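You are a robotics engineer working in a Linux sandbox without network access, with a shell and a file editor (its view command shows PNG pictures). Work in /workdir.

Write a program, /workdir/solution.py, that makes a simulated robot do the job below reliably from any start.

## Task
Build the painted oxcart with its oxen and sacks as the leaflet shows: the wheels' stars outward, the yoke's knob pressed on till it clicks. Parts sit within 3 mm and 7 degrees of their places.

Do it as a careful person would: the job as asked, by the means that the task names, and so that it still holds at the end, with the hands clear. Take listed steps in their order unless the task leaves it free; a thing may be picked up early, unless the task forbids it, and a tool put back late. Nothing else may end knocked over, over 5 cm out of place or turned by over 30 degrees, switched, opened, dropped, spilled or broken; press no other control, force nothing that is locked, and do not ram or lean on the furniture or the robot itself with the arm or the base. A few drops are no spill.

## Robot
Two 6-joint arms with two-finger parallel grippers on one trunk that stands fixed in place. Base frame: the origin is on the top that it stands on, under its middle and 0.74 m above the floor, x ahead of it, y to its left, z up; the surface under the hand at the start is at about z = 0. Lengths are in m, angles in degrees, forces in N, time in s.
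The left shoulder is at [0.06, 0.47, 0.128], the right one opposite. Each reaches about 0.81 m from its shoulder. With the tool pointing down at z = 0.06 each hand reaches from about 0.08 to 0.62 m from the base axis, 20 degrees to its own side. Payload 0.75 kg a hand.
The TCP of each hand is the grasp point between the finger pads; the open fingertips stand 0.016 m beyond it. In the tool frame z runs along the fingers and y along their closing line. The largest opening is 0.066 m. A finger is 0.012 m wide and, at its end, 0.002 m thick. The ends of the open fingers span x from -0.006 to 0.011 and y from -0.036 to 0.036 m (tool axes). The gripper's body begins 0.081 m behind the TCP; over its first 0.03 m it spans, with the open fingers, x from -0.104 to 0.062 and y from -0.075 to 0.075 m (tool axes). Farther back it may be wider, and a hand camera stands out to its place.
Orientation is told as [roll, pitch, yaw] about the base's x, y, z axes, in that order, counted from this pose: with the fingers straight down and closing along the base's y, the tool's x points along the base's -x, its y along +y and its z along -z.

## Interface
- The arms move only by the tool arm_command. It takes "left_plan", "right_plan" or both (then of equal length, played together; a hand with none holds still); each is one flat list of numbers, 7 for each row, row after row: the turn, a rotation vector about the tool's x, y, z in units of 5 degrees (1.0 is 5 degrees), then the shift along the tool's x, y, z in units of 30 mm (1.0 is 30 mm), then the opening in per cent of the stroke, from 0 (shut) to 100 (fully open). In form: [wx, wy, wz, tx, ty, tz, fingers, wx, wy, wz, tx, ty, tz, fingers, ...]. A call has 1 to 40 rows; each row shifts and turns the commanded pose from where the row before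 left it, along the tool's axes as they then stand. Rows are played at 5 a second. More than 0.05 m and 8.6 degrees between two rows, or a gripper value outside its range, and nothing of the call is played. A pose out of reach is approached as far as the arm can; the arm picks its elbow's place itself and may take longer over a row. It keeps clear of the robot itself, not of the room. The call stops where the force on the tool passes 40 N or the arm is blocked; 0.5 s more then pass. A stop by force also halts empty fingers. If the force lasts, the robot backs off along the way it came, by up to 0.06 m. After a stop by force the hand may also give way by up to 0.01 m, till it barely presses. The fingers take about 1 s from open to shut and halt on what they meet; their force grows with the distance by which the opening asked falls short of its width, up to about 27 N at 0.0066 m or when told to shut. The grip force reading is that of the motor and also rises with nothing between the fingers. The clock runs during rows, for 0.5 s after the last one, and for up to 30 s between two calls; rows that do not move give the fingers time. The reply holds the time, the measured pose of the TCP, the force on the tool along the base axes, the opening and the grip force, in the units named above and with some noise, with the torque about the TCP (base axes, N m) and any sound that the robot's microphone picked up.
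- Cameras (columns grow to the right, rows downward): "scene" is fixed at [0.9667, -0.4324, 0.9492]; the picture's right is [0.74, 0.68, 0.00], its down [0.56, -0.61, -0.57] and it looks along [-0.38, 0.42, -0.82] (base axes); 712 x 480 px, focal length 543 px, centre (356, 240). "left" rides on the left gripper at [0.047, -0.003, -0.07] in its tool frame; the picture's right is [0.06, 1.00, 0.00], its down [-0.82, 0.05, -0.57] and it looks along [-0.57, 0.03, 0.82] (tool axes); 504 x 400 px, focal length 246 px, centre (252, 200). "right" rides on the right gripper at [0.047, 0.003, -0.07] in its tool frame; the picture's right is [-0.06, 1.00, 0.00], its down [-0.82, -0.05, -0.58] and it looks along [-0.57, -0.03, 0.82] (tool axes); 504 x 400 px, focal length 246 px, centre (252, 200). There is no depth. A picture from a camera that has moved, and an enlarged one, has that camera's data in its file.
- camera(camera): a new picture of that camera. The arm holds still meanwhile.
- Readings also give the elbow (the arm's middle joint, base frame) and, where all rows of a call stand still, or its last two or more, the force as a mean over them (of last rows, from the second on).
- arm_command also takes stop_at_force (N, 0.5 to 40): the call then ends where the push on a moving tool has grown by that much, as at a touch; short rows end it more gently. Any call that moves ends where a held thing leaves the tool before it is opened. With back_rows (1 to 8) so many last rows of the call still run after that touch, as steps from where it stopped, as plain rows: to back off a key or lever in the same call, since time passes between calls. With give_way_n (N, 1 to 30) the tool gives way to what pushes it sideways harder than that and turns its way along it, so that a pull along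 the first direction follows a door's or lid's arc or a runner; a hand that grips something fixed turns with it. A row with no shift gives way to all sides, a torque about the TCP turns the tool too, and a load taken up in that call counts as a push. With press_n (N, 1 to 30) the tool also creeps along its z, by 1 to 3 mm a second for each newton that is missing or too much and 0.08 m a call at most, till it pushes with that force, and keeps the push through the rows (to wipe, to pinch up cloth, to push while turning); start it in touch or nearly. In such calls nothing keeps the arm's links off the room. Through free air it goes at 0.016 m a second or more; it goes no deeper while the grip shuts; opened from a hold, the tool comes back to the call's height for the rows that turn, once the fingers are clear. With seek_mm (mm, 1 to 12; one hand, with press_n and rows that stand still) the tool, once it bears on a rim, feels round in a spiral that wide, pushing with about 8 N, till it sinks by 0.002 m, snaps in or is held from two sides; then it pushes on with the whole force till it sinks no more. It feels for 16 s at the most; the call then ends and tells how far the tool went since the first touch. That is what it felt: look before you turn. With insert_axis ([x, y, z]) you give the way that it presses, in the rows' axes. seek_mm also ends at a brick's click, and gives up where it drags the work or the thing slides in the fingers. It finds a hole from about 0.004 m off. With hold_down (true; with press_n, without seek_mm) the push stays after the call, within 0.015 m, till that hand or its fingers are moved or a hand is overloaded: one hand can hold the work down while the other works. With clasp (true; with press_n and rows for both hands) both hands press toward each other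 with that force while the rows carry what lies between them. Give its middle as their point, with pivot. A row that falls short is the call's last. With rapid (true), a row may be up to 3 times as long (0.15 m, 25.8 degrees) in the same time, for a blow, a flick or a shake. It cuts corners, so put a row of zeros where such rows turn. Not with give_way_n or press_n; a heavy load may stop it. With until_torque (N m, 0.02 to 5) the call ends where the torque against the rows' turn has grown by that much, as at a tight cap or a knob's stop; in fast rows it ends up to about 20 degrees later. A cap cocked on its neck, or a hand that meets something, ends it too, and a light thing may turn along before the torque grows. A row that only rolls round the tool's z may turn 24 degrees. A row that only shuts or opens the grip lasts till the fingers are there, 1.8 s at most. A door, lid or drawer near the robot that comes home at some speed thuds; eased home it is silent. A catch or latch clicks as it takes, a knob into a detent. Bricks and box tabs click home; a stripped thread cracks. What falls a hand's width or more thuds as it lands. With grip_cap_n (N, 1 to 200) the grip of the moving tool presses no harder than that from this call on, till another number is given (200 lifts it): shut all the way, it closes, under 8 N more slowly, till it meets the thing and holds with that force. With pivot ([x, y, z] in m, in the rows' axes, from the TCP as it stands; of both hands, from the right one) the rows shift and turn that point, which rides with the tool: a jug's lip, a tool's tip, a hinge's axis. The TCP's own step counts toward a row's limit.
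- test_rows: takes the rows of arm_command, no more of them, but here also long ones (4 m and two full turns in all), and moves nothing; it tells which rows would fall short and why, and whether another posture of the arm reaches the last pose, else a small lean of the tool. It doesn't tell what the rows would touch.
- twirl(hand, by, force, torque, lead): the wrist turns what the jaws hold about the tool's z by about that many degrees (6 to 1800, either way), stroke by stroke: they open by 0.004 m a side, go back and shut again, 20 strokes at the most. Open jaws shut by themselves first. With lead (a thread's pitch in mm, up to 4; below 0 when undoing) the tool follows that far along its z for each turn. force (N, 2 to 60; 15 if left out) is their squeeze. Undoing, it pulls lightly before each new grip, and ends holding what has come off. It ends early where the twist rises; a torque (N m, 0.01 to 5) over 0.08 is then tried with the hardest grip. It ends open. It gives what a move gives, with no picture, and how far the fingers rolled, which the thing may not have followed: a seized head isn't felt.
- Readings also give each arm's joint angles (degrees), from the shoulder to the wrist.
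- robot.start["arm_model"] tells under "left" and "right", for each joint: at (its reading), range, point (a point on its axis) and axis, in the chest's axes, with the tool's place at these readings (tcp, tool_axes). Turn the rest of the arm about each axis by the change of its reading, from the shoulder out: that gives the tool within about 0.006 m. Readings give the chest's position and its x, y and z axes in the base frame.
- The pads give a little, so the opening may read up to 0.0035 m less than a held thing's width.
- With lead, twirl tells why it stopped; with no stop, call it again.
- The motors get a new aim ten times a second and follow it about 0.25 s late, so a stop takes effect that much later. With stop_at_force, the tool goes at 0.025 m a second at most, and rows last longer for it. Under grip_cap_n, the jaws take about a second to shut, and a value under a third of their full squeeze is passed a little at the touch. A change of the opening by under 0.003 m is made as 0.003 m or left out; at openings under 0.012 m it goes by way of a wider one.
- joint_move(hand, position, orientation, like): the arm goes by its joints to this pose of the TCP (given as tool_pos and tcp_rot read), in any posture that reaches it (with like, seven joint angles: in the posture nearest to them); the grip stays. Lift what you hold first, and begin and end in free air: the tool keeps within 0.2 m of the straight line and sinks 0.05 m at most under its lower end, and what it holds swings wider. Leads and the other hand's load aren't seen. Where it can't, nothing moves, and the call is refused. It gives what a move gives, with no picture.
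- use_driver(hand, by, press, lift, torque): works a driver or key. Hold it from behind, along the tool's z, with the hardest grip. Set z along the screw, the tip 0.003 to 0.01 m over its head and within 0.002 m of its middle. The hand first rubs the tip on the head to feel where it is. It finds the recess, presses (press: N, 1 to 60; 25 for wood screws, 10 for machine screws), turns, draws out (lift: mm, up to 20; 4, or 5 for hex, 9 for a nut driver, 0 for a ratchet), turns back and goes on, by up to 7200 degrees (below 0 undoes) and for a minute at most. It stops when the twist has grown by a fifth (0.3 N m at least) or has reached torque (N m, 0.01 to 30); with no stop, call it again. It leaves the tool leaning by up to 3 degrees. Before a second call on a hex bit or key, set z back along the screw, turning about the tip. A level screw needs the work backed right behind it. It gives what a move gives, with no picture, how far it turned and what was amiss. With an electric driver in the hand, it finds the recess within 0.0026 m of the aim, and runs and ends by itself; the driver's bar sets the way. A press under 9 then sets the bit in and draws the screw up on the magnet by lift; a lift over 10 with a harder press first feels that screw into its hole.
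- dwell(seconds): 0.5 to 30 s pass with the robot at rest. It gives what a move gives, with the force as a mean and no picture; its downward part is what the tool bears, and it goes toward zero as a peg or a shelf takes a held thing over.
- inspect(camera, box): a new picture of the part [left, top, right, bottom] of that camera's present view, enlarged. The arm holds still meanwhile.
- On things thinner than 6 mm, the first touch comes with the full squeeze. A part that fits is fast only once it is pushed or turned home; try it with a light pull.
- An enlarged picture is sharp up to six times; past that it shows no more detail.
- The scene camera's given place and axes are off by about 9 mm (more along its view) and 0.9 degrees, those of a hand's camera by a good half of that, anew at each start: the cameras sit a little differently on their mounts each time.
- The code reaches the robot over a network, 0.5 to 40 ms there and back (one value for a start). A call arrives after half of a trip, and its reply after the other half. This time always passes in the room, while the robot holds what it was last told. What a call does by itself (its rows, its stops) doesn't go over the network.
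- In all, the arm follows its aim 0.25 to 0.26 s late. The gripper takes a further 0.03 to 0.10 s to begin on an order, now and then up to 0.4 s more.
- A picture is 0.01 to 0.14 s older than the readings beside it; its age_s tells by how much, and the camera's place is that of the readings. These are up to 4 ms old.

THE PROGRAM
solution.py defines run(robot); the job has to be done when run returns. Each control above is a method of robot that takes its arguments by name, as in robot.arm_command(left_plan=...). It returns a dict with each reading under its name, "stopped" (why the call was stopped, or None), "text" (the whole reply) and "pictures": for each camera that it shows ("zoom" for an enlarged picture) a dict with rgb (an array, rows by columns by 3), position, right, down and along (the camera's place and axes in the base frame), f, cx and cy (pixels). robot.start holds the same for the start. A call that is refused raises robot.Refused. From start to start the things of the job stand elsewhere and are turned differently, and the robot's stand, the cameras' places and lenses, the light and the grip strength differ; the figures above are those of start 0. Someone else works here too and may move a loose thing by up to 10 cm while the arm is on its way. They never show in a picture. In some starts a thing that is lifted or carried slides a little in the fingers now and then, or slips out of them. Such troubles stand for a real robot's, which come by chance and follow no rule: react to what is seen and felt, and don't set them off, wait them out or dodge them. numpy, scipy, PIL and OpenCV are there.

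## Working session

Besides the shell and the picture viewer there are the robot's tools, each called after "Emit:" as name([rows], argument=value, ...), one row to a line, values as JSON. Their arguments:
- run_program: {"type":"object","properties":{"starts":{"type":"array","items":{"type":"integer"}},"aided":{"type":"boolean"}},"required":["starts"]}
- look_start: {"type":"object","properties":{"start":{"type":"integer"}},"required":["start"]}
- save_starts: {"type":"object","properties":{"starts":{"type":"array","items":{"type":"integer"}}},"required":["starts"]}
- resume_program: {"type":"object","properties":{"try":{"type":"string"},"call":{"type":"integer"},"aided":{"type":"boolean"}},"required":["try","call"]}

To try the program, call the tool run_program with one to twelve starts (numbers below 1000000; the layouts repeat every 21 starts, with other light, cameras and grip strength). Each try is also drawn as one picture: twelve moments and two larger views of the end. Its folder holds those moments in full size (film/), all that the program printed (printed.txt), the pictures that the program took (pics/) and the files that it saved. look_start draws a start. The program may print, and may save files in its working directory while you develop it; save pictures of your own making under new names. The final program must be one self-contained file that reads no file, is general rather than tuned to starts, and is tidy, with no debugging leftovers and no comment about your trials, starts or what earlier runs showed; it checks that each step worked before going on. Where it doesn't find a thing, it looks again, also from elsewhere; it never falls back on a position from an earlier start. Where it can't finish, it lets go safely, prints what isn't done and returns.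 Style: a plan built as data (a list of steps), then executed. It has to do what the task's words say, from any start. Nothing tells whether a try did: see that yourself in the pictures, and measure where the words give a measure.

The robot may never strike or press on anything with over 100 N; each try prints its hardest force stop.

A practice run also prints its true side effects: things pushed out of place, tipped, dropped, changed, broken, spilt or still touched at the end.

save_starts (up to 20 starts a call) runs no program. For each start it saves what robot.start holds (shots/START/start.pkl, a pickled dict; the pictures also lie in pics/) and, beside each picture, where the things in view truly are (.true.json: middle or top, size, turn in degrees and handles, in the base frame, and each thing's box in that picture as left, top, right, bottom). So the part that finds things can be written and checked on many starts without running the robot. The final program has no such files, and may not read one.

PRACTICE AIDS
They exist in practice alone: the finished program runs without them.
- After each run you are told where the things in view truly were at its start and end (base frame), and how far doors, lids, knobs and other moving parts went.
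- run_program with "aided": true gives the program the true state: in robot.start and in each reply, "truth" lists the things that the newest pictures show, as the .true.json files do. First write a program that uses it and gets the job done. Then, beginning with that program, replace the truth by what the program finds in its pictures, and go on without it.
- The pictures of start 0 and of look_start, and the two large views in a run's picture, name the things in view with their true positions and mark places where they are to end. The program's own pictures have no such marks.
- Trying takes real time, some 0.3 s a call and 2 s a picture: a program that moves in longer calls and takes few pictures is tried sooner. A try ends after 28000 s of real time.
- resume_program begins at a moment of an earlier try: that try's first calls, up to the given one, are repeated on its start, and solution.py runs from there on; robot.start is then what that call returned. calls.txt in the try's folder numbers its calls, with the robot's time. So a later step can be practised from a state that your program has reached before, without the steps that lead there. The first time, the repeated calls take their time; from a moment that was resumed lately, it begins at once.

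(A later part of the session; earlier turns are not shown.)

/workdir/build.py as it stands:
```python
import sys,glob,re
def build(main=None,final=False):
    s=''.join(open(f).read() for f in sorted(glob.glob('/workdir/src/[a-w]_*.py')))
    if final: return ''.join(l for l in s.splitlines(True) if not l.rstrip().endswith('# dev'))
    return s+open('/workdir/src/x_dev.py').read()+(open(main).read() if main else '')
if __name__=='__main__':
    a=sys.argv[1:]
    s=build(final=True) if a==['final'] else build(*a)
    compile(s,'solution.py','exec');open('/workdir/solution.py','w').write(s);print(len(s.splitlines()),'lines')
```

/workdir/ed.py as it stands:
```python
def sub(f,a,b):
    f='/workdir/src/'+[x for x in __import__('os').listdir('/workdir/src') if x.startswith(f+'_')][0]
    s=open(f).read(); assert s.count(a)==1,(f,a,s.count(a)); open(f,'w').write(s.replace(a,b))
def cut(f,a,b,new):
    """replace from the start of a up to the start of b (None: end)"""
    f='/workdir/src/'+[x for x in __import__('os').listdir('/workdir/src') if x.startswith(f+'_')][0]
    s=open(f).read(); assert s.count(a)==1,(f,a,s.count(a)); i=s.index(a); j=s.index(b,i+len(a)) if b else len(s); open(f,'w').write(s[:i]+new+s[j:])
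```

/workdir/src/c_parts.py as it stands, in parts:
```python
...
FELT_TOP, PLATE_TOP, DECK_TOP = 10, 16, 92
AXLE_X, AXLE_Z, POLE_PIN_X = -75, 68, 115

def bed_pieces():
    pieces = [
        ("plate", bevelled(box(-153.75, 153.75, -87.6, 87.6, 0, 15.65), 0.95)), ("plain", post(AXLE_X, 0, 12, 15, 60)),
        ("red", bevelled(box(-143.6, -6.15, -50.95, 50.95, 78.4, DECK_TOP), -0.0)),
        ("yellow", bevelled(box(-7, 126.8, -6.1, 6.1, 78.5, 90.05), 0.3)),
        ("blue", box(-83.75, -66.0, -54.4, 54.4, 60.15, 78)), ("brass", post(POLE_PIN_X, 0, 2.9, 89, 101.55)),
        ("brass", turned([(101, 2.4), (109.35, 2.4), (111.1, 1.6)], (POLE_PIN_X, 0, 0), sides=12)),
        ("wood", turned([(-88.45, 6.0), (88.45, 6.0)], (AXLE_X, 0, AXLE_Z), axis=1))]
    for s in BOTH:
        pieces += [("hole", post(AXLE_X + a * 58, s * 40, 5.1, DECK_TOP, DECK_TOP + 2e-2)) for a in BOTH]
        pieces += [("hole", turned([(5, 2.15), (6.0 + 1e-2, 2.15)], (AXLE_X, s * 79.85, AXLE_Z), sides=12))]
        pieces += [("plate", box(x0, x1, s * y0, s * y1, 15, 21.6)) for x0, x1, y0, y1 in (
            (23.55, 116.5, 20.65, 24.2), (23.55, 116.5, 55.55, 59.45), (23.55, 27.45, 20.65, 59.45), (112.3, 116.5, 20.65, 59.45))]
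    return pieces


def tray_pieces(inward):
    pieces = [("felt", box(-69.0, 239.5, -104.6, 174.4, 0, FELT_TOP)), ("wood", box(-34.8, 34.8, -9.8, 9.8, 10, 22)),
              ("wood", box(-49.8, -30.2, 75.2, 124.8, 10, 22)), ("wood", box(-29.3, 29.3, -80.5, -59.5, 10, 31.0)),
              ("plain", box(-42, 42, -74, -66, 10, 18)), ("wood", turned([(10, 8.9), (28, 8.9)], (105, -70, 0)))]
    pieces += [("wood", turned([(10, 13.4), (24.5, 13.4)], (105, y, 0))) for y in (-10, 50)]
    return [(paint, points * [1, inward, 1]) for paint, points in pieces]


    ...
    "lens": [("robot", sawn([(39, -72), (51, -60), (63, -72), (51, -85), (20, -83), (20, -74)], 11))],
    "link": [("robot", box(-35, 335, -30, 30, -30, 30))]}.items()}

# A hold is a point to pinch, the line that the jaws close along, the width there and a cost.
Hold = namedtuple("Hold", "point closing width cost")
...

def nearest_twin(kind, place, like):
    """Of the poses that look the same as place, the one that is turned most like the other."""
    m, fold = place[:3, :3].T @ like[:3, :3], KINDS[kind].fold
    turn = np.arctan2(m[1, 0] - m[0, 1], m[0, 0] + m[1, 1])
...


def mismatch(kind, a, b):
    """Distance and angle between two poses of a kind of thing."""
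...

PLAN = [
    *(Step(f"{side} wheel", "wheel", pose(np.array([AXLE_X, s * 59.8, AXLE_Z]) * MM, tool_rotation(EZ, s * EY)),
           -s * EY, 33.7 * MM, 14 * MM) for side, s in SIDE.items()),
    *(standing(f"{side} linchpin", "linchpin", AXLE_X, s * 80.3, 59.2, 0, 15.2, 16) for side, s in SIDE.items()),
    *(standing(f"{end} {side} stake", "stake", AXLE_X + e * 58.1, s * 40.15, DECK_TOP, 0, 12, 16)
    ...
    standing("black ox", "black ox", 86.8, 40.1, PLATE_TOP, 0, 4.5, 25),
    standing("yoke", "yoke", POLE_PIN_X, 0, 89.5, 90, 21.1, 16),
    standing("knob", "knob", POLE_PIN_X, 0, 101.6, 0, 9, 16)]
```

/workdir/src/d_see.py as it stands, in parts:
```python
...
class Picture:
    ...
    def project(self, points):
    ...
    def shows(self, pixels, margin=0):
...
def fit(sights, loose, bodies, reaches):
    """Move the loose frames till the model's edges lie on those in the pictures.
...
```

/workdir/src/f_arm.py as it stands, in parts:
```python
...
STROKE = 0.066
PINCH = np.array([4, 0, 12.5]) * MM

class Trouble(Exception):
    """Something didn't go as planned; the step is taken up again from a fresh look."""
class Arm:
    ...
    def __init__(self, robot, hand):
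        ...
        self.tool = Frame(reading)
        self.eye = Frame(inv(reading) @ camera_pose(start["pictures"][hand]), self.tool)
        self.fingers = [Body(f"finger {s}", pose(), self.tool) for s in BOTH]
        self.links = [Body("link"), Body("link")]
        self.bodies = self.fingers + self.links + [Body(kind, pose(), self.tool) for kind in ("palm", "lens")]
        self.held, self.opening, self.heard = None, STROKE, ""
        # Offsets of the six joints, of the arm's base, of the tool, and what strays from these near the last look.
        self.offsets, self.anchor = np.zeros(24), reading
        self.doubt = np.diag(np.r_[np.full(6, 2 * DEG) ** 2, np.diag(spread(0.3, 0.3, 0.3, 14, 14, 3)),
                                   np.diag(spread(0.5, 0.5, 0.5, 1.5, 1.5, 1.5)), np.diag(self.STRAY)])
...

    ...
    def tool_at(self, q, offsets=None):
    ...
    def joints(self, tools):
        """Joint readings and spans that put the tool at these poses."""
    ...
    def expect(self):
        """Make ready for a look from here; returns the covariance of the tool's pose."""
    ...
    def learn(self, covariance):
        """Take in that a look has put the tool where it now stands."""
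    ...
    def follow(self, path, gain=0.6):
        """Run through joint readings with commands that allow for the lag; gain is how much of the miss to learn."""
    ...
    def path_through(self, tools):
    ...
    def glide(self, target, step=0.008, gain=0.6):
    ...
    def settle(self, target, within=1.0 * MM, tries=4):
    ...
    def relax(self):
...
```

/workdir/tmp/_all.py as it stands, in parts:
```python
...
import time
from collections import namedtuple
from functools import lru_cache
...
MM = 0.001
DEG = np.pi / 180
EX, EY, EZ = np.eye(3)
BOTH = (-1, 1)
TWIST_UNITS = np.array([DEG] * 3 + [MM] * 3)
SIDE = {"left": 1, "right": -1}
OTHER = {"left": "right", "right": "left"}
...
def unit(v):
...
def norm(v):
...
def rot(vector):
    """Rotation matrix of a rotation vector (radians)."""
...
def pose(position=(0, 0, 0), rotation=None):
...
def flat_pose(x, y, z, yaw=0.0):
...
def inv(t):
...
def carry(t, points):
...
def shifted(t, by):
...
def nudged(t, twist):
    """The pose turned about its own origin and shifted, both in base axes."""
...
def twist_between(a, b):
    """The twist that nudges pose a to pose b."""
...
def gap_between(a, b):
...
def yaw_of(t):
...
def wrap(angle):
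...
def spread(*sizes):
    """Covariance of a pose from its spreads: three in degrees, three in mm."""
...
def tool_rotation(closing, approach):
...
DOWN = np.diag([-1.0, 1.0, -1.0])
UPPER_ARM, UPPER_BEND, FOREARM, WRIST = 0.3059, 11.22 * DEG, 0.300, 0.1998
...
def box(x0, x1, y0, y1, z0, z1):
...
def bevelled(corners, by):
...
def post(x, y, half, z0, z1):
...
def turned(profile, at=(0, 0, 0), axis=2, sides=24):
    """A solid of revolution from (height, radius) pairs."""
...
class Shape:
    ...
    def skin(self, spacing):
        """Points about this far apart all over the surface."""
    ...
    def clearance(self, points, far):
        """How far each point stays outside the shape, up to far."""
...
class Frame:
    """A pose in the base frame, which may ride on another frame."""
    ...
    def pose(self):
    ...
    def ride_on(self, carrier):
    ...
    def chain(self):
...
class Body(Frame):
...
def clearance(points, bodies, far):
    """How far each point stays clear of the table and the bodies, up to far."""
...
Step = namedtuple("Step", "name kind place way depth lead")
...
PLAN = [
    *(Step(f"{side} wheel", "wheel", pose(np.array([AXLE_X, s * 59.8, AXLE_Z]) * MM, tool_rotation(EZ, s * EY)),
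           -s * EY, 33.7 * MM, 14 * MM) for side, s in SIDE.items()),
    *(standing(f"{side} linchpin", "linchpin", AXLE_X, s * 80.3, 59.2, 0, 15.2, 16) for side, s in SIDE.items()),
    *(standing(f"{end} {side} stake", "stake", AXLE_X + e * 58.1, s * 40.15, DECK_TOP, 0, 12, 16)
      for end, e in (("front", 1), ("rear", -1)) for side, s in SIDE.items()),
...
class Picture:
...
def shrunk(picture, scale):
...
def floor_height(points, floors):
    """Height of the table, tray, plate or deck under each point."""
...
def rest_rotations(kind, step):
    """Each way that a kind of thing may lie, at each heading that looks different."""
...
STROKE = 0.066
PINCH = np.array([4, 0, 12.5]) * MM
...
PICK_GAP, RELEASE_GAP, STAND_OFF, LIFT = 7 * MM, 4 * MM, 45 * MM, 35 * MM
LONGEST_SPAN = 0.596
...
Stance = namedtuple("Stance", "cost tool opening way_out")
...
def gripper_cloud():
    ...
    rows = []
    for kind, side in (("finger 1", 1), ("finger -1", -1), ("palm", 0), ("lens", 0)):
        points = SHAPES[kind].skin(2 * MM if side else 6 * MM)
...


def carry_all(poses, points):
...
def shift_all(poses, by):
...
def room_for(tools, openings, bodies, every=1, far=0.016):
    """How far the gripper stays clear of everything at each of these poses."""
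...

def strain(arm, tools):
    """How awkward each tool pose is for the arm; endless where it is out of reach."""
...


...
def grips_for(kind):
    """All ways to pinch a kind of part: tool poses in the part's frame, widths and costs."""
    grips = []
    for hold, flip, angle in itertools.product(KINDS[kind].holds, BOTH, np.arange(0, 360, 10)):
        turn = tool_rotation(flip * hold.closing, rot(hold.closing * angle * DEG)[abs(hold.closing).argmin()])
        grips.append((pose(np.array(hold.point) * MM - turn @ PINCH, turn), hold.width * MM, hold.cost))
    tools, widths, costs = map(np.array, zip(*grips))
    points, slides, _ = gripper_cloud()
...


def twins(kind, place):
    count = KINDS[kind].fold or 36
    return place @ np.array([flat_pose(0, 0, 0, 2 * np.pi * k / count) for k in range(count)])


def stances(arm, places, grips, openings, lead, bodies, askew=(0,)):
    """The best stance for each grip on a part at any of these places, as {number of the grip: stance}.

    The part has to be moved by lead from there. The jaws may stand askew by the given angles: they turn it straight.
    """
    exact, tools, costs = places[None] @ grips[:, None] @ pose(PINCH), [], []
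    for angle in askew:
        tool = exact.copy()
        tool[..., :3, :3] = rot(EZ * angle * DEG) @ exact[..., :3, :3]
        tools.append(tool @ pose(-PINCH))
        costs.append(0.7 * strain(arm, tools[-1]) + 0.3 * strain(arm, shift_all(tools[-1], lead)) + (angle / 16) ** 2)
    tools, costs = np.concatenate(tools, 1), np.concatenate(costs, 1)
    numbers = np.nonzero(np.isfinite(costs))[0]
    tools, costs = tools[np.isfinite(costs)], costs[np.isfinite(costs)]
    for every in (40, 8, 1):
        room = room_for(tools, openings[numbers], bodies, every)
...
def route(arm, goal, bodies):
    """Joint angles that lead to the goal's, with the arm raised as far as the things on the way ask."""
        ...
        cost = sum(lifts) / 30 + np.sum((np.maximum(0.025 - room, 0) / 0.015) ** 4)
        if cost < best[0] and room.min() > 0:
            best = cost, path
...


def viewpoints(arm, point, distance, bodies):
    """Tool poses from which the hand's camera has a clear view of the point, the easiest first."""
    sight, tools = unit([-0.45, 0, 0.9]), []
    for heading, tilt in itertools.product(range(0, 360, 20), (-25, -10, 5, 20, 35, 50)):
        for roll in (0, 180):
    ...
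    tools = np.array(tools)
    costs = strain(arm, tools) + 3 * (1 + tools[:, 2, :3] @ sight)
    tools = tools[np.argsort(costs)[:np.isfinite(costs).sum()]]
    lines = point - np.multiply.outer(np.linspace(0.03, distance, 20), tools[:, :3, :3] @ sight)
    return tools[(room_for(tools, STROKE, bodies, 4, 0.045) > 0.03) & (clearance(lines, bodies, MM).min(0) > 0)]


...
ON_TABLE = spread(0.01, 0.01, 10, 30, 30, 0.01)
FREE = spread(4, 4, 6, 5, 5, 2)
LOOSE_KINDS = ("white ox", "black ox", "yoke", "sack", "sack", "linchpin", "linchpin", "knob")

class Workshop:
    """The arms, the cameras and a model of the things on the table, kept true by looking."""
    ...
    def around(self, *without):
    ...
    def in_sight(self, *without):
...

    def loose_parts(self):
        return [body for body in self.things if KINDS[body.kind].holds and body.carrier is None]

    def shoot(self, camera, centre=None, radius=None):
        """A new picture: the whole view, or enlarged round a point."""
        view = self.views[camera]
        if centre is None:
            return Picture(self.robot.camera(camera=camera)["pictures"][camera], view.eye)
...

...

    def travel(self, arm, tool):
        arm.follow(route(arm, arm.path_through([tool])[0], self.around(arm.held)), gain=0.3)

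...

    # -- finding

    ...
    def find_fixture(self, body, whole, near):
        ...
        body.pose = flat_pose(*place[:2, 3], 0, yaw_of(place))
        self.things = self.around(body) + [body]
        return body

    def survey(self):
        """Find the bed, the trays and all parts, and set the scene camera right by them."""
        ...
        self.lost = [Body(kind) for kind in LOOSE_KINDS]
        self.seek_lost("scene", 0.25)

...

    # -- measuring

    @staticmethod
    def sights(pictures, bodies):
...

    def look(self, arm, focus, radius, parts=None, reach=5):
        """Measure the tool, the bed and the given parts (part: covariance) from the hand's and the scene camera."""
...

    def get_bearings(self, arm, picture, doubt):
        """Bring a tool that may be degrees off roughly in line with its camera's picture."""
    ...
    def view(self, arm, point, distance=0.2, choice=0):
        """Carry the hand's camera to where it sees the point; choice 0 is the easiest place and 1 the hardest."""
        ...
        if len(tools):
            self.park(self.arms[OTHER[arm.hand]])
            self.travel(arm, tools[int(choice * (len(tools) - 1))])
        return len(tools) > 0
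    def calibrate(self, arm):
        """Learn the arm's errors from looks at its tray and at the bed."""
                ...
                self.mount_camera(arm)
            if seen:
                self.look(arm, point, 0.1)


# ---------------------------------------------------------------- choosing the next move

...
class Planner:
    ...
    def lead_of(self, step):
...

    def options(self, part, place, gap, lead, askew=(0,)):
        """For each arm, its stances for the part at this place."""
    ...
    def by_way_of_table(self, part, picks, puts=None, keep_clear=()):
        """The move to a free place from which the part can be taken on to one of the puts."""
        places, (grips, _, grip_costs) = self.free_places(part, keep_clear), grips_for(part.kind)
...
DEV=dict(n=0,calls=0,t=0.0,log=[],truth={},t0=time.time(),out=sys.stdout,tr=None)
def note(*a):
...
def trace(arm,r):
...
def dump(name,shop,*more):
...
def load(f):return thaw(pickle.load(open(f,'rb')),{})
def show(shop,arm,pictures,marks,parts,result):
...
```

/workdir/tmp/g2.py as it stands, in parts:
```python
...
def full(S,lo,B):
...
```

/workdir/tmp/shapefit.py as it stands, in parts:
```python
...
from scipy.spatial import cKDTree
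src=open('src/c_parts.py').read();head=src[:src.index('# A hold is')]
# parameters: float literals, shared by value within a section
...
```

View /workdir/tmp/m1.png

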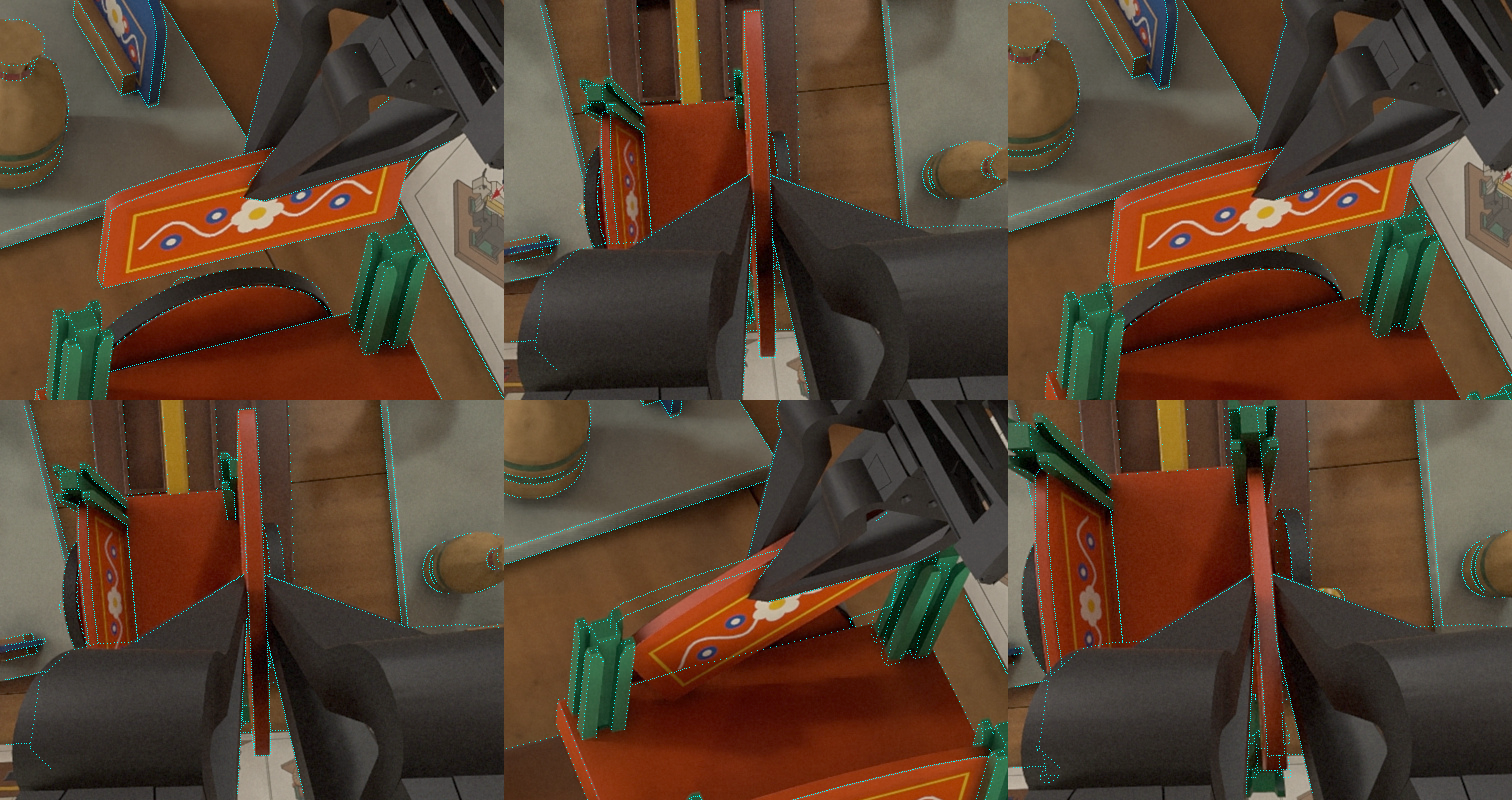

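```bash
cd /workdir
./py - <<'EOF'
from ed import *
cut('c','def bed_pieces','def tray_pieces','''def bed_pieces():
    pieces = [
        ("plate", bevelled(box(-153.9, 153.9, -87.9, 87.9, 0, 15.7), 1)), ("plain", post(AXLE_X, 0, 12, 15, 60)),
        ("red", box(-143.8, -6.2, -51, 51, 78.2, DECK_TOP)), ("yellow", box(-6.2, 126.9, -6, 6, 78.3, 89.9)),
        ("blue", box(-83.9, -66.1, -54.4, 54.4, 60.1, 78.2)), ("brass", post(POLE_PIN_X, 0, 3, 89.9, 101.5)),
        ("brass", turned([(101, 2.4), (109.4, 2.4), (111, 1.5)], (POLE_PIN_X, 0, 0), sides=12)),
        ("wood", turned([(-88.8, 6), (88.8, 6)], (AXLE_X, 0, AXLE_Z), axis=1))]
    for s in BOTH:
        pieces += [("hole", post(AXLE_X + a * 58, s * 40, 5.1, DECK_TOP, DECK_TOP + 0.02)) for a in BOTH]
        pieces += [("hole", turned([(5, 2.2), (6.01, 2.2)], (AXLE_X, s * 80, AXLE_Z), sides=12))]
        pieces += [("plate", box(x0, x1, s * y0, s * y1, 15, 21.5)) for x0, x1, y0, y1 in (
            (23.5, 116.5, 20.6, 24.3), (23.5, 116.5, 55.7, 59.4), (23.5, 27.5, 20.6, 59.4), (112.5, 116.5, 20.6, 59.4))]
    return pieces


''')
cut('c','# A hold is a point','def nearest_twin','''# A hold is a point to pinch, the line that the jaws close along, the width there, a cost, and the
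# angles by which the tapering fingers may lean on the part.
Hold = namedtuple("Hold", "point closing width cost leans", defaults=((0, -5, 5),))
# A kind has a telling paint, a symmetry about its z (0: round), the sides it may rest on, and holds.
Kind = namedtuple("Kind", "paint fold rests holds", defaults=((),))
UPRIGHT = (0, 0, -1)
OXEN = ("white ox", "black ox")
OX_RESTS = (UPRIGHT, (0, 1, -0.1), (0, -1, -0.1))
OX_HOLDS = (Hold((7, 0, 58), EY, 27, 0.5), Hold((-15, 0, 56), EY, 27, 0), Hold((-36, 0, 54), EY, 27, 1),
            Hold((-15, 7, 50), EZ, 41, 1), Hold((-15, -7, 50), EZ, 41, 1))
KINDS = {
    "bed": Kind("red", 1, (UPRIGHT,)), "leaflet": Kind("page", 1, (UPRIGHT,)),
    "left tray": Kind("felt", 1, (UPRIGHT,)), "right tray": Kind("felt", 1, (UPRIGHT,)),
    "wheel": Kind("black", 0, (UPRIGHT, (0.22, 0, 0.98), (1, 0, 0)),
                  (Hold((34, 0, 0), EZ, 8, 0), Hold((0, 0, 10), EX, 21, 4, (0,)))),
    "linchpin": Kind("yellow", 0, (UPRIGHT, (1, 0, -0.12)), (Hold((0, 0, 21.5), EX, 12, 0, (0,)),)),
    "stake": Kind("green", 4, (UPRIGHT, (1, 0, 0)), (Hold((0, 0, 25), EX, 16, 0), Hold((0, 0, 39), EX, 16, 0.3))),
    "side": Kind("red", 2, (UPRIGHT, (0, 1, 0)), (Hold((0, 0, 33), EY, 4.6, 0), Hold((0, 0, 23.5), EZ, 47, 1))),
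    "gate": Kind("blue", 2, (UPRIGHT, (0, 1, 0)),
                 (Hold((0, 0, 42), EY, 4.6, 0), Hold((0, 0, 52), EY, 4.6, 0.7), Hold((0, 0, 30), EZ, 60, 1))),
    "sack": Kind("tan", 0, (UPRIGHT, (1, 0, 0)), (Hold((0, 0, 59), EX, 22, 0, (0,)), Hold((0, 0, 28), EX, 47, 0, (0,)))),
    "white ox": Kind("white", 1, OX_RESTS, OX_HOLDS), "black ox": Kind("black", 1, OX_RESTS, OX_HOLDS),
    "yoke": Kind("blue", 2, (UPRIGHT, (0, 1, 0), (0, 0, 1)),
                 (Hold((22, 0, 8), EY, 13, 0), Hold((40, 0, 11), EY, 13, 0.7), Hold((53, 0, 9.5), EY, 13, 2),
                  Hold((40, 0, 11), EZ, 12, 1))),
    "knob": Kind("crimson", 0, (UPRIGHT, (1, 0, 0), (0, 0, 1)), (Hold((0, 0, 8.5), EX, 15.3, 0, (0,)),))}


''')
s=open('src/c_parts.py').read();i=s.index('PLAN = [');t=s[i:]
for a,b in (('59.8','59.2'),('33.7 * MM','33.6 * MM'),('80.3, 59.2, 0, 15.2','80, 59, 0, 15'),('58.1','58'),('40.15','40'),('40.1','40'),('86.8','86.6'),('4.5, 25','6, 25'),('89.5, 90, 21.1','90, 90, 21'),('101.6','102')):t=t.replace(a,b)
open('src/c_parts.py','w').write(s[:i]+t)
cut('g','''    for hold, flip, angle in''','''    tools, widths, costs = map''','''    for hold in KINDS[kind].holds:
        for flip, angle, lean in itertools.product(BOTH, range(0, 360, 10), hold.leans):
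            approach = rot(hold.closing * angle * DEG)[abs(hold.closing).argmin()]
            turn = tool_rotation(flip * hold.closing, approach) @ rot(EX * lean * DEG)
            grips.append((pose(np.array(hold.point) * MM - turn @ PINCH, turn), hold.width * MM, hold.cost + abs(lean) / 8))
''')
cut('g','def twins','def stances','''def twins(kind, place):
    count = KINDS[kind].fold or 36
    return place @ np.array([flat_pose(0, 0, 0, 2 * np.pi * k / count) for k in range(count)])


def landings(kind, place):
    """The poses in which a part may be let go at a place: an ox set on an edge of its base rocks upright."""
    if kind not in OXEN:
        return twins(kind, place)
    tips = [(pose(EY * -np.sign(angle) * 14 * MM), rot(EX * angle * DEG)) for angle in (0, -6, 6, -12, 12)]
    return place @ np.array([edge @ pose(rotation=turn) @ inv(edge) for edge, turn in tips])


''')
sub('g','''    tools, costs = np.concatenate(tools, 1), np.concatenate(costs, 1)
''','''    tipping = 40 * (1 - places[:, :3, 2] @ places[0, :3, 2])
    tools, costs = np.concatenate(tools, 1), np.concatenate(costs + tipping, 1)
''')
cut('i','    def options','    @staticmethod','''    def options(self, part, places, gap, lead, askew=(0,)):
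        """For each arm, its stances for the part at these places."""
        grips, widths, _ = grips_for(part.kind)
        bodies, openings = self.shop.around(part) + [Body(part.kind, places[0])], np.minimum(widths + 2 * gap, STROKE)
        return {arm: stances(arm, places, grips, openings, lead, bodies, askew) for arm in self.shop.arms.values()}

    def picks(self, part, place):
        askew = (0, -10, 10, -20, 20) if part.kind in (*OXEN, "yoke") else (0,)
        return self.options(part, twins(part.kind, place), PICK_GAP, LIFT * EZ, askew)

    def puts(self, part, step):
        places = landings(part.kind, self.shop.bed.pose @ step.place)
        return self.options(part, places, STROKE if part.kind in OXEN else RELEASE_GAP, self.lead_of(step))

''')
EOF
cat >> L.py <<'EOF'
class Fake:
    def __init__(s,n):s.start=pickle.load(open(f'/workdir/shots/{n}/start.pkl','rb'))
    def camera(s,camera):return s.start
    def inspect(s,camera,box):
        p=dict(s.start['pictures'][camera]);h,w=p['rgb'].shape[:2];k=w/(box[2]-box[0])
        p.update(rgb=cv2.warpAffine(np.asarray(p['rgb']),np.array([[k,0,(.5-box[0])*k-.5],[0,k,(.5-box[1])*k-.5]]),(w,h),flags=cv2.INTER_CUBIC),f=p['f']*k,cx=(p['cx']-box[0])*k,cy=(p['cy']-box[1])*k)
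        q=shrunk(Picture(p,None),1.5/k);p.update(rgb=q.rgb,f=q.f,cx=q.centre[0]+.5,cy=q.centre[1]+.5);return {'pictures':{'zoom':p}}
EOF
cat > tmp/t7.py <<'EOF'
from L import *
DEV['out']=open('/dev/null','w');DEV['tr']=1
for n in map(int,sys.argv[1:]):
    shop=Workshop(Fake(n))
    try:shop.survey()
    except Trouble as e:print(n,e);continue
    t=json.load(open(f'shots/{n}/pics/000_scene.true.json'))['things'][0];c=t['centre'];d=np.r_[c[:2]-shop.bed.pose[:2,3],0]
    for b in shop.things:b.pose=shifted(b.pose,d)
    l=[b for b in shop.things if b.kind=='leaflet'][0];sk=carry(shop.bed.pose,shop.bed.shape.skin(.01));sk=sk[sk[:,2]<.02]
    print(n,(d/MM).round(),round(wrap(yaw_of(shop.bed.pose)-(t['yaw']-90)*DEG)/DEG),[b.kind for b in shop.lost],'gap',round(carry(inv(l.pose),sk)[:,0].min()/MM),end=' | ');shop.robot=None;dump(f'tmp/lay{n}',shop)
EOF
(./py tmp/t7.py 0 1 2 3 4 5 6 7 8 9 & ./py tmp/t7.py 10 11 12 13 14 15 16 17 18 19; wait)
```

```text
0 [-2.  3.  0.] 0 [] gap 48 | 1 [8. 8. 0.] 0 [] gap 78 | 2 [1. 8. 0.] 0 ['white ox', 'linchpin'] gap 46 | 3 [-13.  13.   0.] 1 [] gap 55 | 4 [-5. -7.  0.] 0 [] gap 56 | 5 [-10.   5.   0.] 0 ['linchpin'] gap 51 | 6 [  4. -12.   0.] 0 [] gap 58 | 7 [-6.  3.  0.] 0 ['linchpin'] gap 48 | 8 [ 5. -1.  0.] 0 ['yoke', 'linchpin'] gap 21 | 9 [-2. 10.  0.] 0 ['white ox', 'linchpin'] gap 11 | 10 [-20.  -3.   0.] 1 [] gap 76 | 11 [13. -4.  0.] -1 [] gap 38 | 12 [-2. -2.  0.] -1 [] gap 63 | 13 [17. -5.  0.] -1 [] gap 38 | 14 [-3.  8.  0.] 1 [] gap 63 | 15 [12. -5.  0.] 1 ['white ox', 'linchpin', 'knob'] gap 33 | 16 [ 4. -6.  0.] 0 [] gap 56 | 17 [-3.  4.  0.] 0 [] gap 45 | 18 [-13.   4.   0.] -1 [] gap 59 | 19 [-2. -6.  0.] -1 [] gap 49 | 
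```

```bash
cd /workdir && cat > tmp/t8.py <<'EOF'
from L import *
B=[Body('bed',pose())];TT=[]
for s in PLAN:
    g,w,c=grips_for(s.kind);B.append(Body(s.kind,s.place));pl=landings(s.kind,s.place)[::1 if KINDS[s.kind].fold else 2]
    T=(pl[None]@g[:,None]).reshape(-1,4,4);op=np.repeat(np.minimum(w+2*(STROKE if s.kind in OXEN else RELEASE_GAP),STROKE),len(pl));C=(c[:,None]+40*(1-pl[:,:3,2]@pl[0,:3,2])).ravel()
    k=T[:,2,2]<-.25;T,op,C=T[k],op[k],C[k]
    for e in (20,1):k=room_for(T,op,B,e)>MM;T,op,C=T[k],op[k],C[k]
    TT.append((T,C))
print([len(t) for t,_ in TT]);pickle.dump(TT,open('tmp/TT.pkl','wb'))
fmt=lambda r:''.join('X' if v>50 else str(min(9,int(v))) for v in r)
for n in range(20):
    shop=load(f'tmp/lay{n}.pkl')[0];b0=shop.bed.pose;sk=shop.bed.shape.skin(.015);sk=sk[sk[:,2]>.008];O=[b for b in shop.things if b.kind in('leaflet','left tray','right tray')]
    def costs(b):return np.array([min((strain(a,b@T)+C).min() for a in shop.arms.values()) for T,C in TT])
    o=f'{n:2d} {b0[0,3]:.3f} {b0[1,3]:6.3f} {yaw_of(b0)/DEG:4.0f} '+fmt(costs(b0))
    for opts in ([(x,0,0) for x in(-15,-30,-45)],[(x,y,a) for x in (0,-15,-30,-42) for y in(-30,-15,0,15,30) for a in(-16,-8,0,8,16) if np.hypot(x,y)<46]):
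        r=[]
        for x,y,a in opts:
            b=nudged(b0,TWIST_UNITS*[0,0,a,x,y,0])
            if clearance(carry(b,sk),O,.005).min()>.004:c=costs(b);r.append(((np.minimum(c,60)**2).sum(),(x,y,a),c))
        _,m,c=min(r,key=lambda t:t[0]) if r else (0,0,[99]*18);o+=f' {str(m):14s} '+fmt(c)
    print(o,flush=True)
EOF
time ./py tmp/t8.py
```

```text
[194, 194, 84, 84, 672, 624, 634, 586, 140, 140, 280, 280, 444, 404, 226, 174, 425, 460]
 0 0.479  0.026   -1 000000000000002130 (-45, 0, 0)    000000000000001010 (-42, 0, 8)    000000000000001100
 1 0.512 -0.006   -2 000000000000002362 (-45, 0, 0)    000000000000001120 (-42, -15, 16) 000000000000001100
 2 0.494  0.015   -3 000000000000002141 (-45, 0, 0)    000000000000001110 (-42, 0, 8)    000000000000001110
 3 0.505 -0.018    2 000000000000002372 (-45, 0, 0)    000000000000001120 (-42, 15, 16)  000000000000001100
 4 0.476  0.036   -3 000000000000002130 (-45, 0, 0)    000000000000001010 (-42, -15, -8) 000000000000001100
 5 0.478  0.020  174 000000241007010000 (-45, 0, 0)    000000110002000000 (-30, -30, -16) 000000010000000000
 6 0.497  0.018    1 000000000000003141 (-45, 0, 0)    000000000000001110 (-42, -15, 16) 000000000000001100
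 7 0.489  0.018   -2 000000000000002141 (-45, 0, 0)    000000000000001110 (-30, -15, 16) 000000000000001100
 8 0.435  0.067  179 000000200002000000 (-15, 0, 0)    000000100001000000 (-30, 30, 8)   000000000000000000
 9 0.532 -0.032   -2 000000000000002482 0              XXXXXXXXXXXXXXXXXX (0, -15, -8)   000000000000001431
10 0.498 -0.014    4 000000000000001241 (-45, 0, 0)    000000000000001110 (-42, 0, -16)  000000000000001100
11 0.553  0.109    1 00000000000000X191 (-30, 0, 0)    000000000000004130 (-15, 30, 16)  000000000000003100
12 0.498  0.082    1 000000000000004120 (-45, 0, 0)    000000000000001000 (-30, 30, 8)   000000000000001000
13 0.525  0.039  161 1004002X1017020000 (-30, 0, 0)    100000150003010000 (-30, 15, 0)   000000130014010000
14 0.471 -0.019 -168 000000310104000000 (-45, 0, 0)    000000100001000000 (-42, 0, 16)   000000000000000000
15 0.494  0.006   -6 000000000000002231 (-30, 0, 0)    000000000000001110 (-30, 0, 16)   000000000000001100
16 0.547 -0.018   -0 0000100000100034X4 (-45, 0, 0)    000000000000001351 (-42, 0, -16)  000000000000001310
17 0.503  0.015    3 000000000000003141 (-30, 0, 0)    000000000000001120 (-42, 15, 0)   000000000000002110
18 0.494 -0.004   -6 000000000000001221 (-45, 0, 0)    000000000000001110 (-42, 0, -8)   000000000000001100
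19 0.543  0.062   -7 0000000000100042X2 (-45, 0, 0)    000000000000003150 (-42, 0, 16)   000000000000004110
real	0m12.903s
user	0m12.665s
sys	0m0.232s
```

```bash
cd /workdir && ./py - <<'EOF'
from ed import *
cut('c','''    "linchpin": Kind(''','''    "sack": Kind(''','''    "linchpin": Kind("yellow", 0, (UPRIGHT, (1, 0, -0.12)),
                     (Hold((0, 0, 21.5), EX, 12, 0, (0,)), Hold((0, 2, 21.5), EX, 12, 2, (0,)))),
    "stake": Kind("green", 4, (UPRIGHT, (1, 0, 0)),
                  (Hold((0, 0, 25), EX, 16, 0), Hold((0, 0, 39), EX, 16, 0.3), Hold((0, 0, 6), EX, 16, 2, (0,)))),
    "side": Kind("red", 2, (UPRIGHT, (0, 1, 0)),
                 (Hold((0, 0, 33), EY, 4.6, 0), Hold((28, 0, 33), EY, 4.6, 2), Hold((0, 2.2, 23.4), EZ, 47, 2, (0,)))),
    "gate": Kind("blue", 2, (UPRIGHT, (0, 1, 0)),
                 (Hold((0, 0, 42), EY, 4.6, 0), Hold((0, 0, 52), EY, 4.6, 0.7), Hold((20, 0, 46), EY, 4.6, 2),
                  Hold((24, 0, 12), EY, 4.6, 2, (0,)), Hold((0, 2.2, 30.2), EZ, 60, 2, (0,)))),
''')
sub('c','''Hold((22, 0, 8), EY, 13, 0), Hold((40, 0, 11), EY, 13, 0.7), Hold((53, 0, 9.5), EY, 13, 2),''','''Hold((22, 0, 8), EY, 13, 0), Hold((40, 0, 11), EY, 13, 0.4), Hold((53, 0, 9.5), EY, 13, 1.5),''')
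sub('g','''def strain(arm, tools):''','''def links_clear(arm, tools, bodies):
    """Whether upper arm and forearm keep off everything with the tool at each of these poses."""
    q, shoulder = arm.joints(tools)[0] + arm.offsets[:6], arm.shoulder + arm.offsets[9:12]
    pitch = q[:, 1] + UPPER_BEND
    elbow = shoulder + UPPER_ARM * np.c_[np.sin(pitch) * np.cos(q[:, 0]), np.sin(pitch) * np.sin(q[:, 0]), np.cos(pitch)]
    points = np.r_[np.linspace(shoulder, elbow, 9)[3:], np.linspace(elbow, tools[:, :3, 3] - WRIST * tools[:, :3, 2], 9)]
    return clearance(points, bodies, 0.05).min(0) > 0.04


def strain(arm, tools):''')
sub('g','''    numbers = np.nonzero(np.isfinite(costs))[0]
    tools, costs = tools[np.isfinite(costs)], costs[np.isfinite(costs)]
''','''    usable = np.isfinite(costs)
    usable[usable] = links_clear(arm, tools[usable], bodies)
    numbers, tools, costs = np.nonzero(usable)[0], tools[usable], costs[usable]
''')
sub('g','if cost < best[0] and room.min() > 0:','if cost < best[0] and room.min() > 0 and links_clear(arm, tools[len(path):], bodies)[2:-2].all():')
sub('g','''    lines = point -''','''    tools = tools[links_clear(arm, tools, bodies)]
    lines = point -''')
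cut('g','''    for heading, tilt in itertools.product(range(0, 360, 20)''','''    costs = strain(arm, tools) + 3''','''''')
sub('g','''    sight, tools = unit([-0.45, 0, 0.9]), []
''','''    sight = unit([-0.45, 0, 0.9])
    tools = pointing_at(point, sight * distance + arm.eye.local[:3, 3], (0, 180))
''')
sub('g','''def viewpoints(''','''def pointing_at(point, ahead, rolls):
    """Tool poses from all sides above that bring a point of the tool's frame to the given one."""
    turns = [rot(EZ * heading * DEG) @ rot(-EY * tilt * DEG) @ DOWN @ rot(EZ * roll * DEG)
             for heading, tilt, roll in itertools.product(range(0, 360, 20), range(5, 70, 12), rolls)]
    return np.array([pose(point - turn @ ahead, turn) for turn in turns])


def viewpoints(''')
cut('h','''    def loose_parts''','''    def shoot''','''    def loose_parts(self):
        return [body for body in self.things if KINDS[body.kind].holds and body.carrier is None]

    def other(self, arm):
        return self.arms[OTHER[arm.hand]]

''')
cut('h','''    def travel''','''    # -- finding''','''    def go(self, arm, q, gain):
        arm.follow(route(arm, q, self.around(arm.held) + self.other(arm).bodies), gain)

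    def travel(self, arm, tool):
        if not self.other(arm).held:
            self.park(self.other(arm))
        self.go(arm, arm.path_through([tool])[0], 0.3)

    def park(self, *arms):
        for arm in arms:
            rest = np.array([15 * SIDE[arm.hand], -25, 5, 0, 105, 0]) * DEG
            if norm(arm.q - rest) > 10 * DEG:
                self.go(arm, rest, 0)

''')
sub('h','''        self.things = self.around(body) + [body]
''','''        self.things = self.around(body) + [body]
        fit([(whole, body)], {body: ON_TABLE}, self.in_sight(), (20, 12, 8, 5))
''')
cut('h','''        self.seek_lost("scene", 0.25)''','''    # -- measuring''','''        self.seek_lost("scene")

    def seek_lost(self, camera):
        whole = self.shoot(camera) if self.lost else None
        for part in list(self.lost):
            quality, place = self.spot(part, camera, whole)
            if quality > (0.27 if camera == "scene" else 0.4):
                part.pose = place
                self.lost.remove(part)
                self.things.append(part)

    def search(self):
        """Look for the lost parts from above, and then with the hands' cameras all over the table."""
        self.park(*self.arms.values())
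        self.seek_lost("scene")
        for (x, y), arm in itertools.product(((0.42, 0.36), (0.48, 0.14), (0.6, 0.34), (0.45, 0.52)), self.arms.values()):
            if self.lost and not arm.held and self.view(arm, np.array([x, y * SIDE[arm.hand], 0.02]), 0.3):
                self.look(arm)
                self.seek_lost(arm.hand)

    def lose(self, part):
        note("! lost", part.kind)  # dev
        for arm in self.arms.values():
            arm.held = None if arm.held is part else arm.held
        part.ride_on(None)
        self.things.remove(part)
        self.lost.append(part)

    def missing(self, part, picture):
        """Whether a picture that should show the part doesn't."""
        trial = Body(part.kind, part.pose)
        agreeing, expected = fit([(picture, trial)], {trial: FREE}, self.in_sight(part), (4, 2)).count([trial])
        return agreeing < (0.3 * expected - 3 if part.carrier is None else 0.2 * expected - 6)

    def review(self):
        """Check that everything still stands where it is thought to, and look for what doesn't."""
        pictures, count = [self.overview(floor) for floor in self.floors], len(self.lost)
        for floor, picture in zip(self.floors, pictures):
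            if not self.track(floor, picture):
                self.park(*self.arms.values())
                self.track(self.find_fixture(floor, self.shoot("scene"), floor.middle), self.overview(floor))
        for part in [body for body in self.things if KINDS[body.kind].holds and body.carrier in (None, self.bed)]:
            showing = [picture for picture in pictures if picture.shows(picture.project(part.middle)[0], 20)]
            if all(self.missing(part, picture) for picture in showing):
                if self.missing(part, self.shoot("scene", part.middle, 1.3 * part.shape.radius)):
                    self.lose(part)
        if len(self.lost) > count:
            self.search()

''')
cut('h','''    def look(self''','''    def get_bearings''','''    def overview(self, floor):
        return self.shoot("scene", floor.middle, 0.75 * floor.shape.radius)

    def track(self, floor, picture):
        """Follow the bed or a tray if it has slid a little; returns whether it was seen."""
        believed, tries = floor.pose, []
        for reaches in ((3, 2, 1), (12, 8, 5, 3, 2, 1), (28, 20, 12, 8, 5, 3, 2, 1)):
            floor.pose = believed
            tries.append((fit([(picture, floor)], {floor: ON_TABLE}, self.in_sight(), reaches).share([floor]), floor.pose))
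            if tries[-1][0] > 0.7:
                break
        share, floor.pose = max(tries, key=lambda t: t[0])
        if len(tries) > 1: note("track", floor.kind, np.array([t[0] for t in tries]), twist_between(believed, floor.pose)[2:5] / TWIST_UNITS[2:5])  # dev
        return share > 0.42

    def look(self, arm, part=None, doubt=FREE, closely=False):
        """Measure the tool, the bed and a part together, from the hand's camera and the scene camera."""
        floor = min(self.floors, key=lambda body: norm(body.middle - carry(arm.eye.pose, 0.1 * EZ)))
        pictures = [self.overview(floor), self.shoot(arm.hand)]
        if closely:
            cameras = ("scene", arm.hand) if part.shape.radius < 0.04 else ("scene",)
            pictures += [self.shoot(camera, part.middle, part.shape.radius + 0.012) for camera in cameras]
        if not self.track(floor, pictures[0]):
            raise Trouble(f"the {floor.kind} has been moved")
        loose = {arm.tool: arm.expect(), **dict.fromkeys(self.floors, spread(0.01, 0.01, 0.3, 1, 1, 0.01))}
        marks = [body for body in self.around(part) if body in self.floors or body.carrier is self.bed and body.kind in SNUG]
        if np.trace(loose[arm.tool][:3, :3]) > (2.5 * DEG) ** 2:
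            self.get_bearings(arm, pictures[1], loose[arm.tool])
        reach = max(4, 2.5 * np.sqrt(np.diag(loose[arm.tool]) @ [0.02, 0.02, 0.02, 1, 1, 1]) / MM)
        sights = self.sights(pictures, marks) + self.sights(pictures[::2], arm.fingers)
        if part:
            sights, loose[part], before = sights + self.sights(pictures, [part]), doubt, part.local
        result = fit(sights, loose, self.in_sight(), [r for r in (14, 9, 6, 4, 2.5, 1.5, 0.8) if r <= reach])
        if part and min(result.credit(part, eye) for eye in (arm.eye, self.scene)) < 0.55:
            self.catch_up(arm, part, pictures)
            result = fit(sights, loose, self.in_sight(), (2.5, 1.5, 0.8))
        if part:
            part.local = nearest_twin(part.kind, part.local, before)
        show(self, arm, pictures, marks, [part] if part else [], result)  # dev
        if result.share(marks + [part], arm.eye) > 0.3:
            arm.learn(result.covariance[arm.tool])
        arm.tool.pose = arm.tool_at(arm.q)
        return result

    def catch_up(self, arm, part, pictures):
        """Find a part that has turned or slid too far for its edges to be followed."""
        believed, tries = part.pose, []
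        pivot = arm.tool.pose @ pose(PINCH) if part is arm.held else pose(part.middle, rot(EX * np.pi / 2))
        changes = [pose(rotation=rot(EY * angle * DEG)) for angle in (0, 12, -12, 26, -26, 45, -45, 70, -70)]
        for change in changes + [pose(8 * MM * s * axis) for s in BOTH for axis in (EX, EZ)]:
            part.pose = pivot @ change @ inv(pivot) @ believed
            result = fit(self.sights(pictures, [part]), {part: spread(6, 6, 6, 5, 5, 5)}, self.in_sight(), (7, 4, 2.5, 1.5))
            agreeing, expected = result.count([part])
            tries.append((agreeing - 0.3 * expected + (0 if tries else 0.1 * agreeing + 5), part.pose))
        note("catch up", np.array([t[0] for t in tries]).round())  # dev
        part.pose = max(tries, key=lambda t: t[0])[1]

''')
sub('h','''            self.park(self.arms[OTHER[arm.hand]])
''','')
sub('h','self.look(arm, point, 0.1)','''self.look(arm)

    def prepare(self):
        for arm in self.arms.values():
            arm.glide(shifted(arm.tool.pose, EZ * max(0.0, 0.31 - arm.tool.pose[2, 3])), 0.03, 0)
            self.park(arm)
        self.survey()
        for arm in self.arms.values():
            self.calibrate(arm)
        if self.lost:
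            self.search()''')
sub('h','''            if seen:
                self.look(arm)''','''            if seen:
                try:
                    self.look(arm)
                except Trouble:
                    self.review()''')
sub('h','''LOOSE_KINDS =''','''SNUG = ("linchpin", "stake", "side", "gate", "yoke")
LOOSE_KINDS =''')
open('src/d_see.py','a').write('''
    def credit(self, body, eye=None):
        """Like share, but a body that can't be seen counts as agreeing."""
        agreeing, expected = self.count([body], eye)
        return (agreeing + 12) / (expected + 12)
''')
EOF
cat > src/i_move.py <<'EOF'


# ---------------------------------------------------------------- choosing the next move

# A move takes a part in one stance and gives it up in another: where a step says, or to the move of the other hand.
Move = namedtuple("Move", "cost arm part grip width pick put step receiver", defaults=(None,) * 8)
Push = namedtuple("Push", "cost arm stance by", defaults=(None,) * 3)
DETOUR, HANDOVER = 3.0, 6.0
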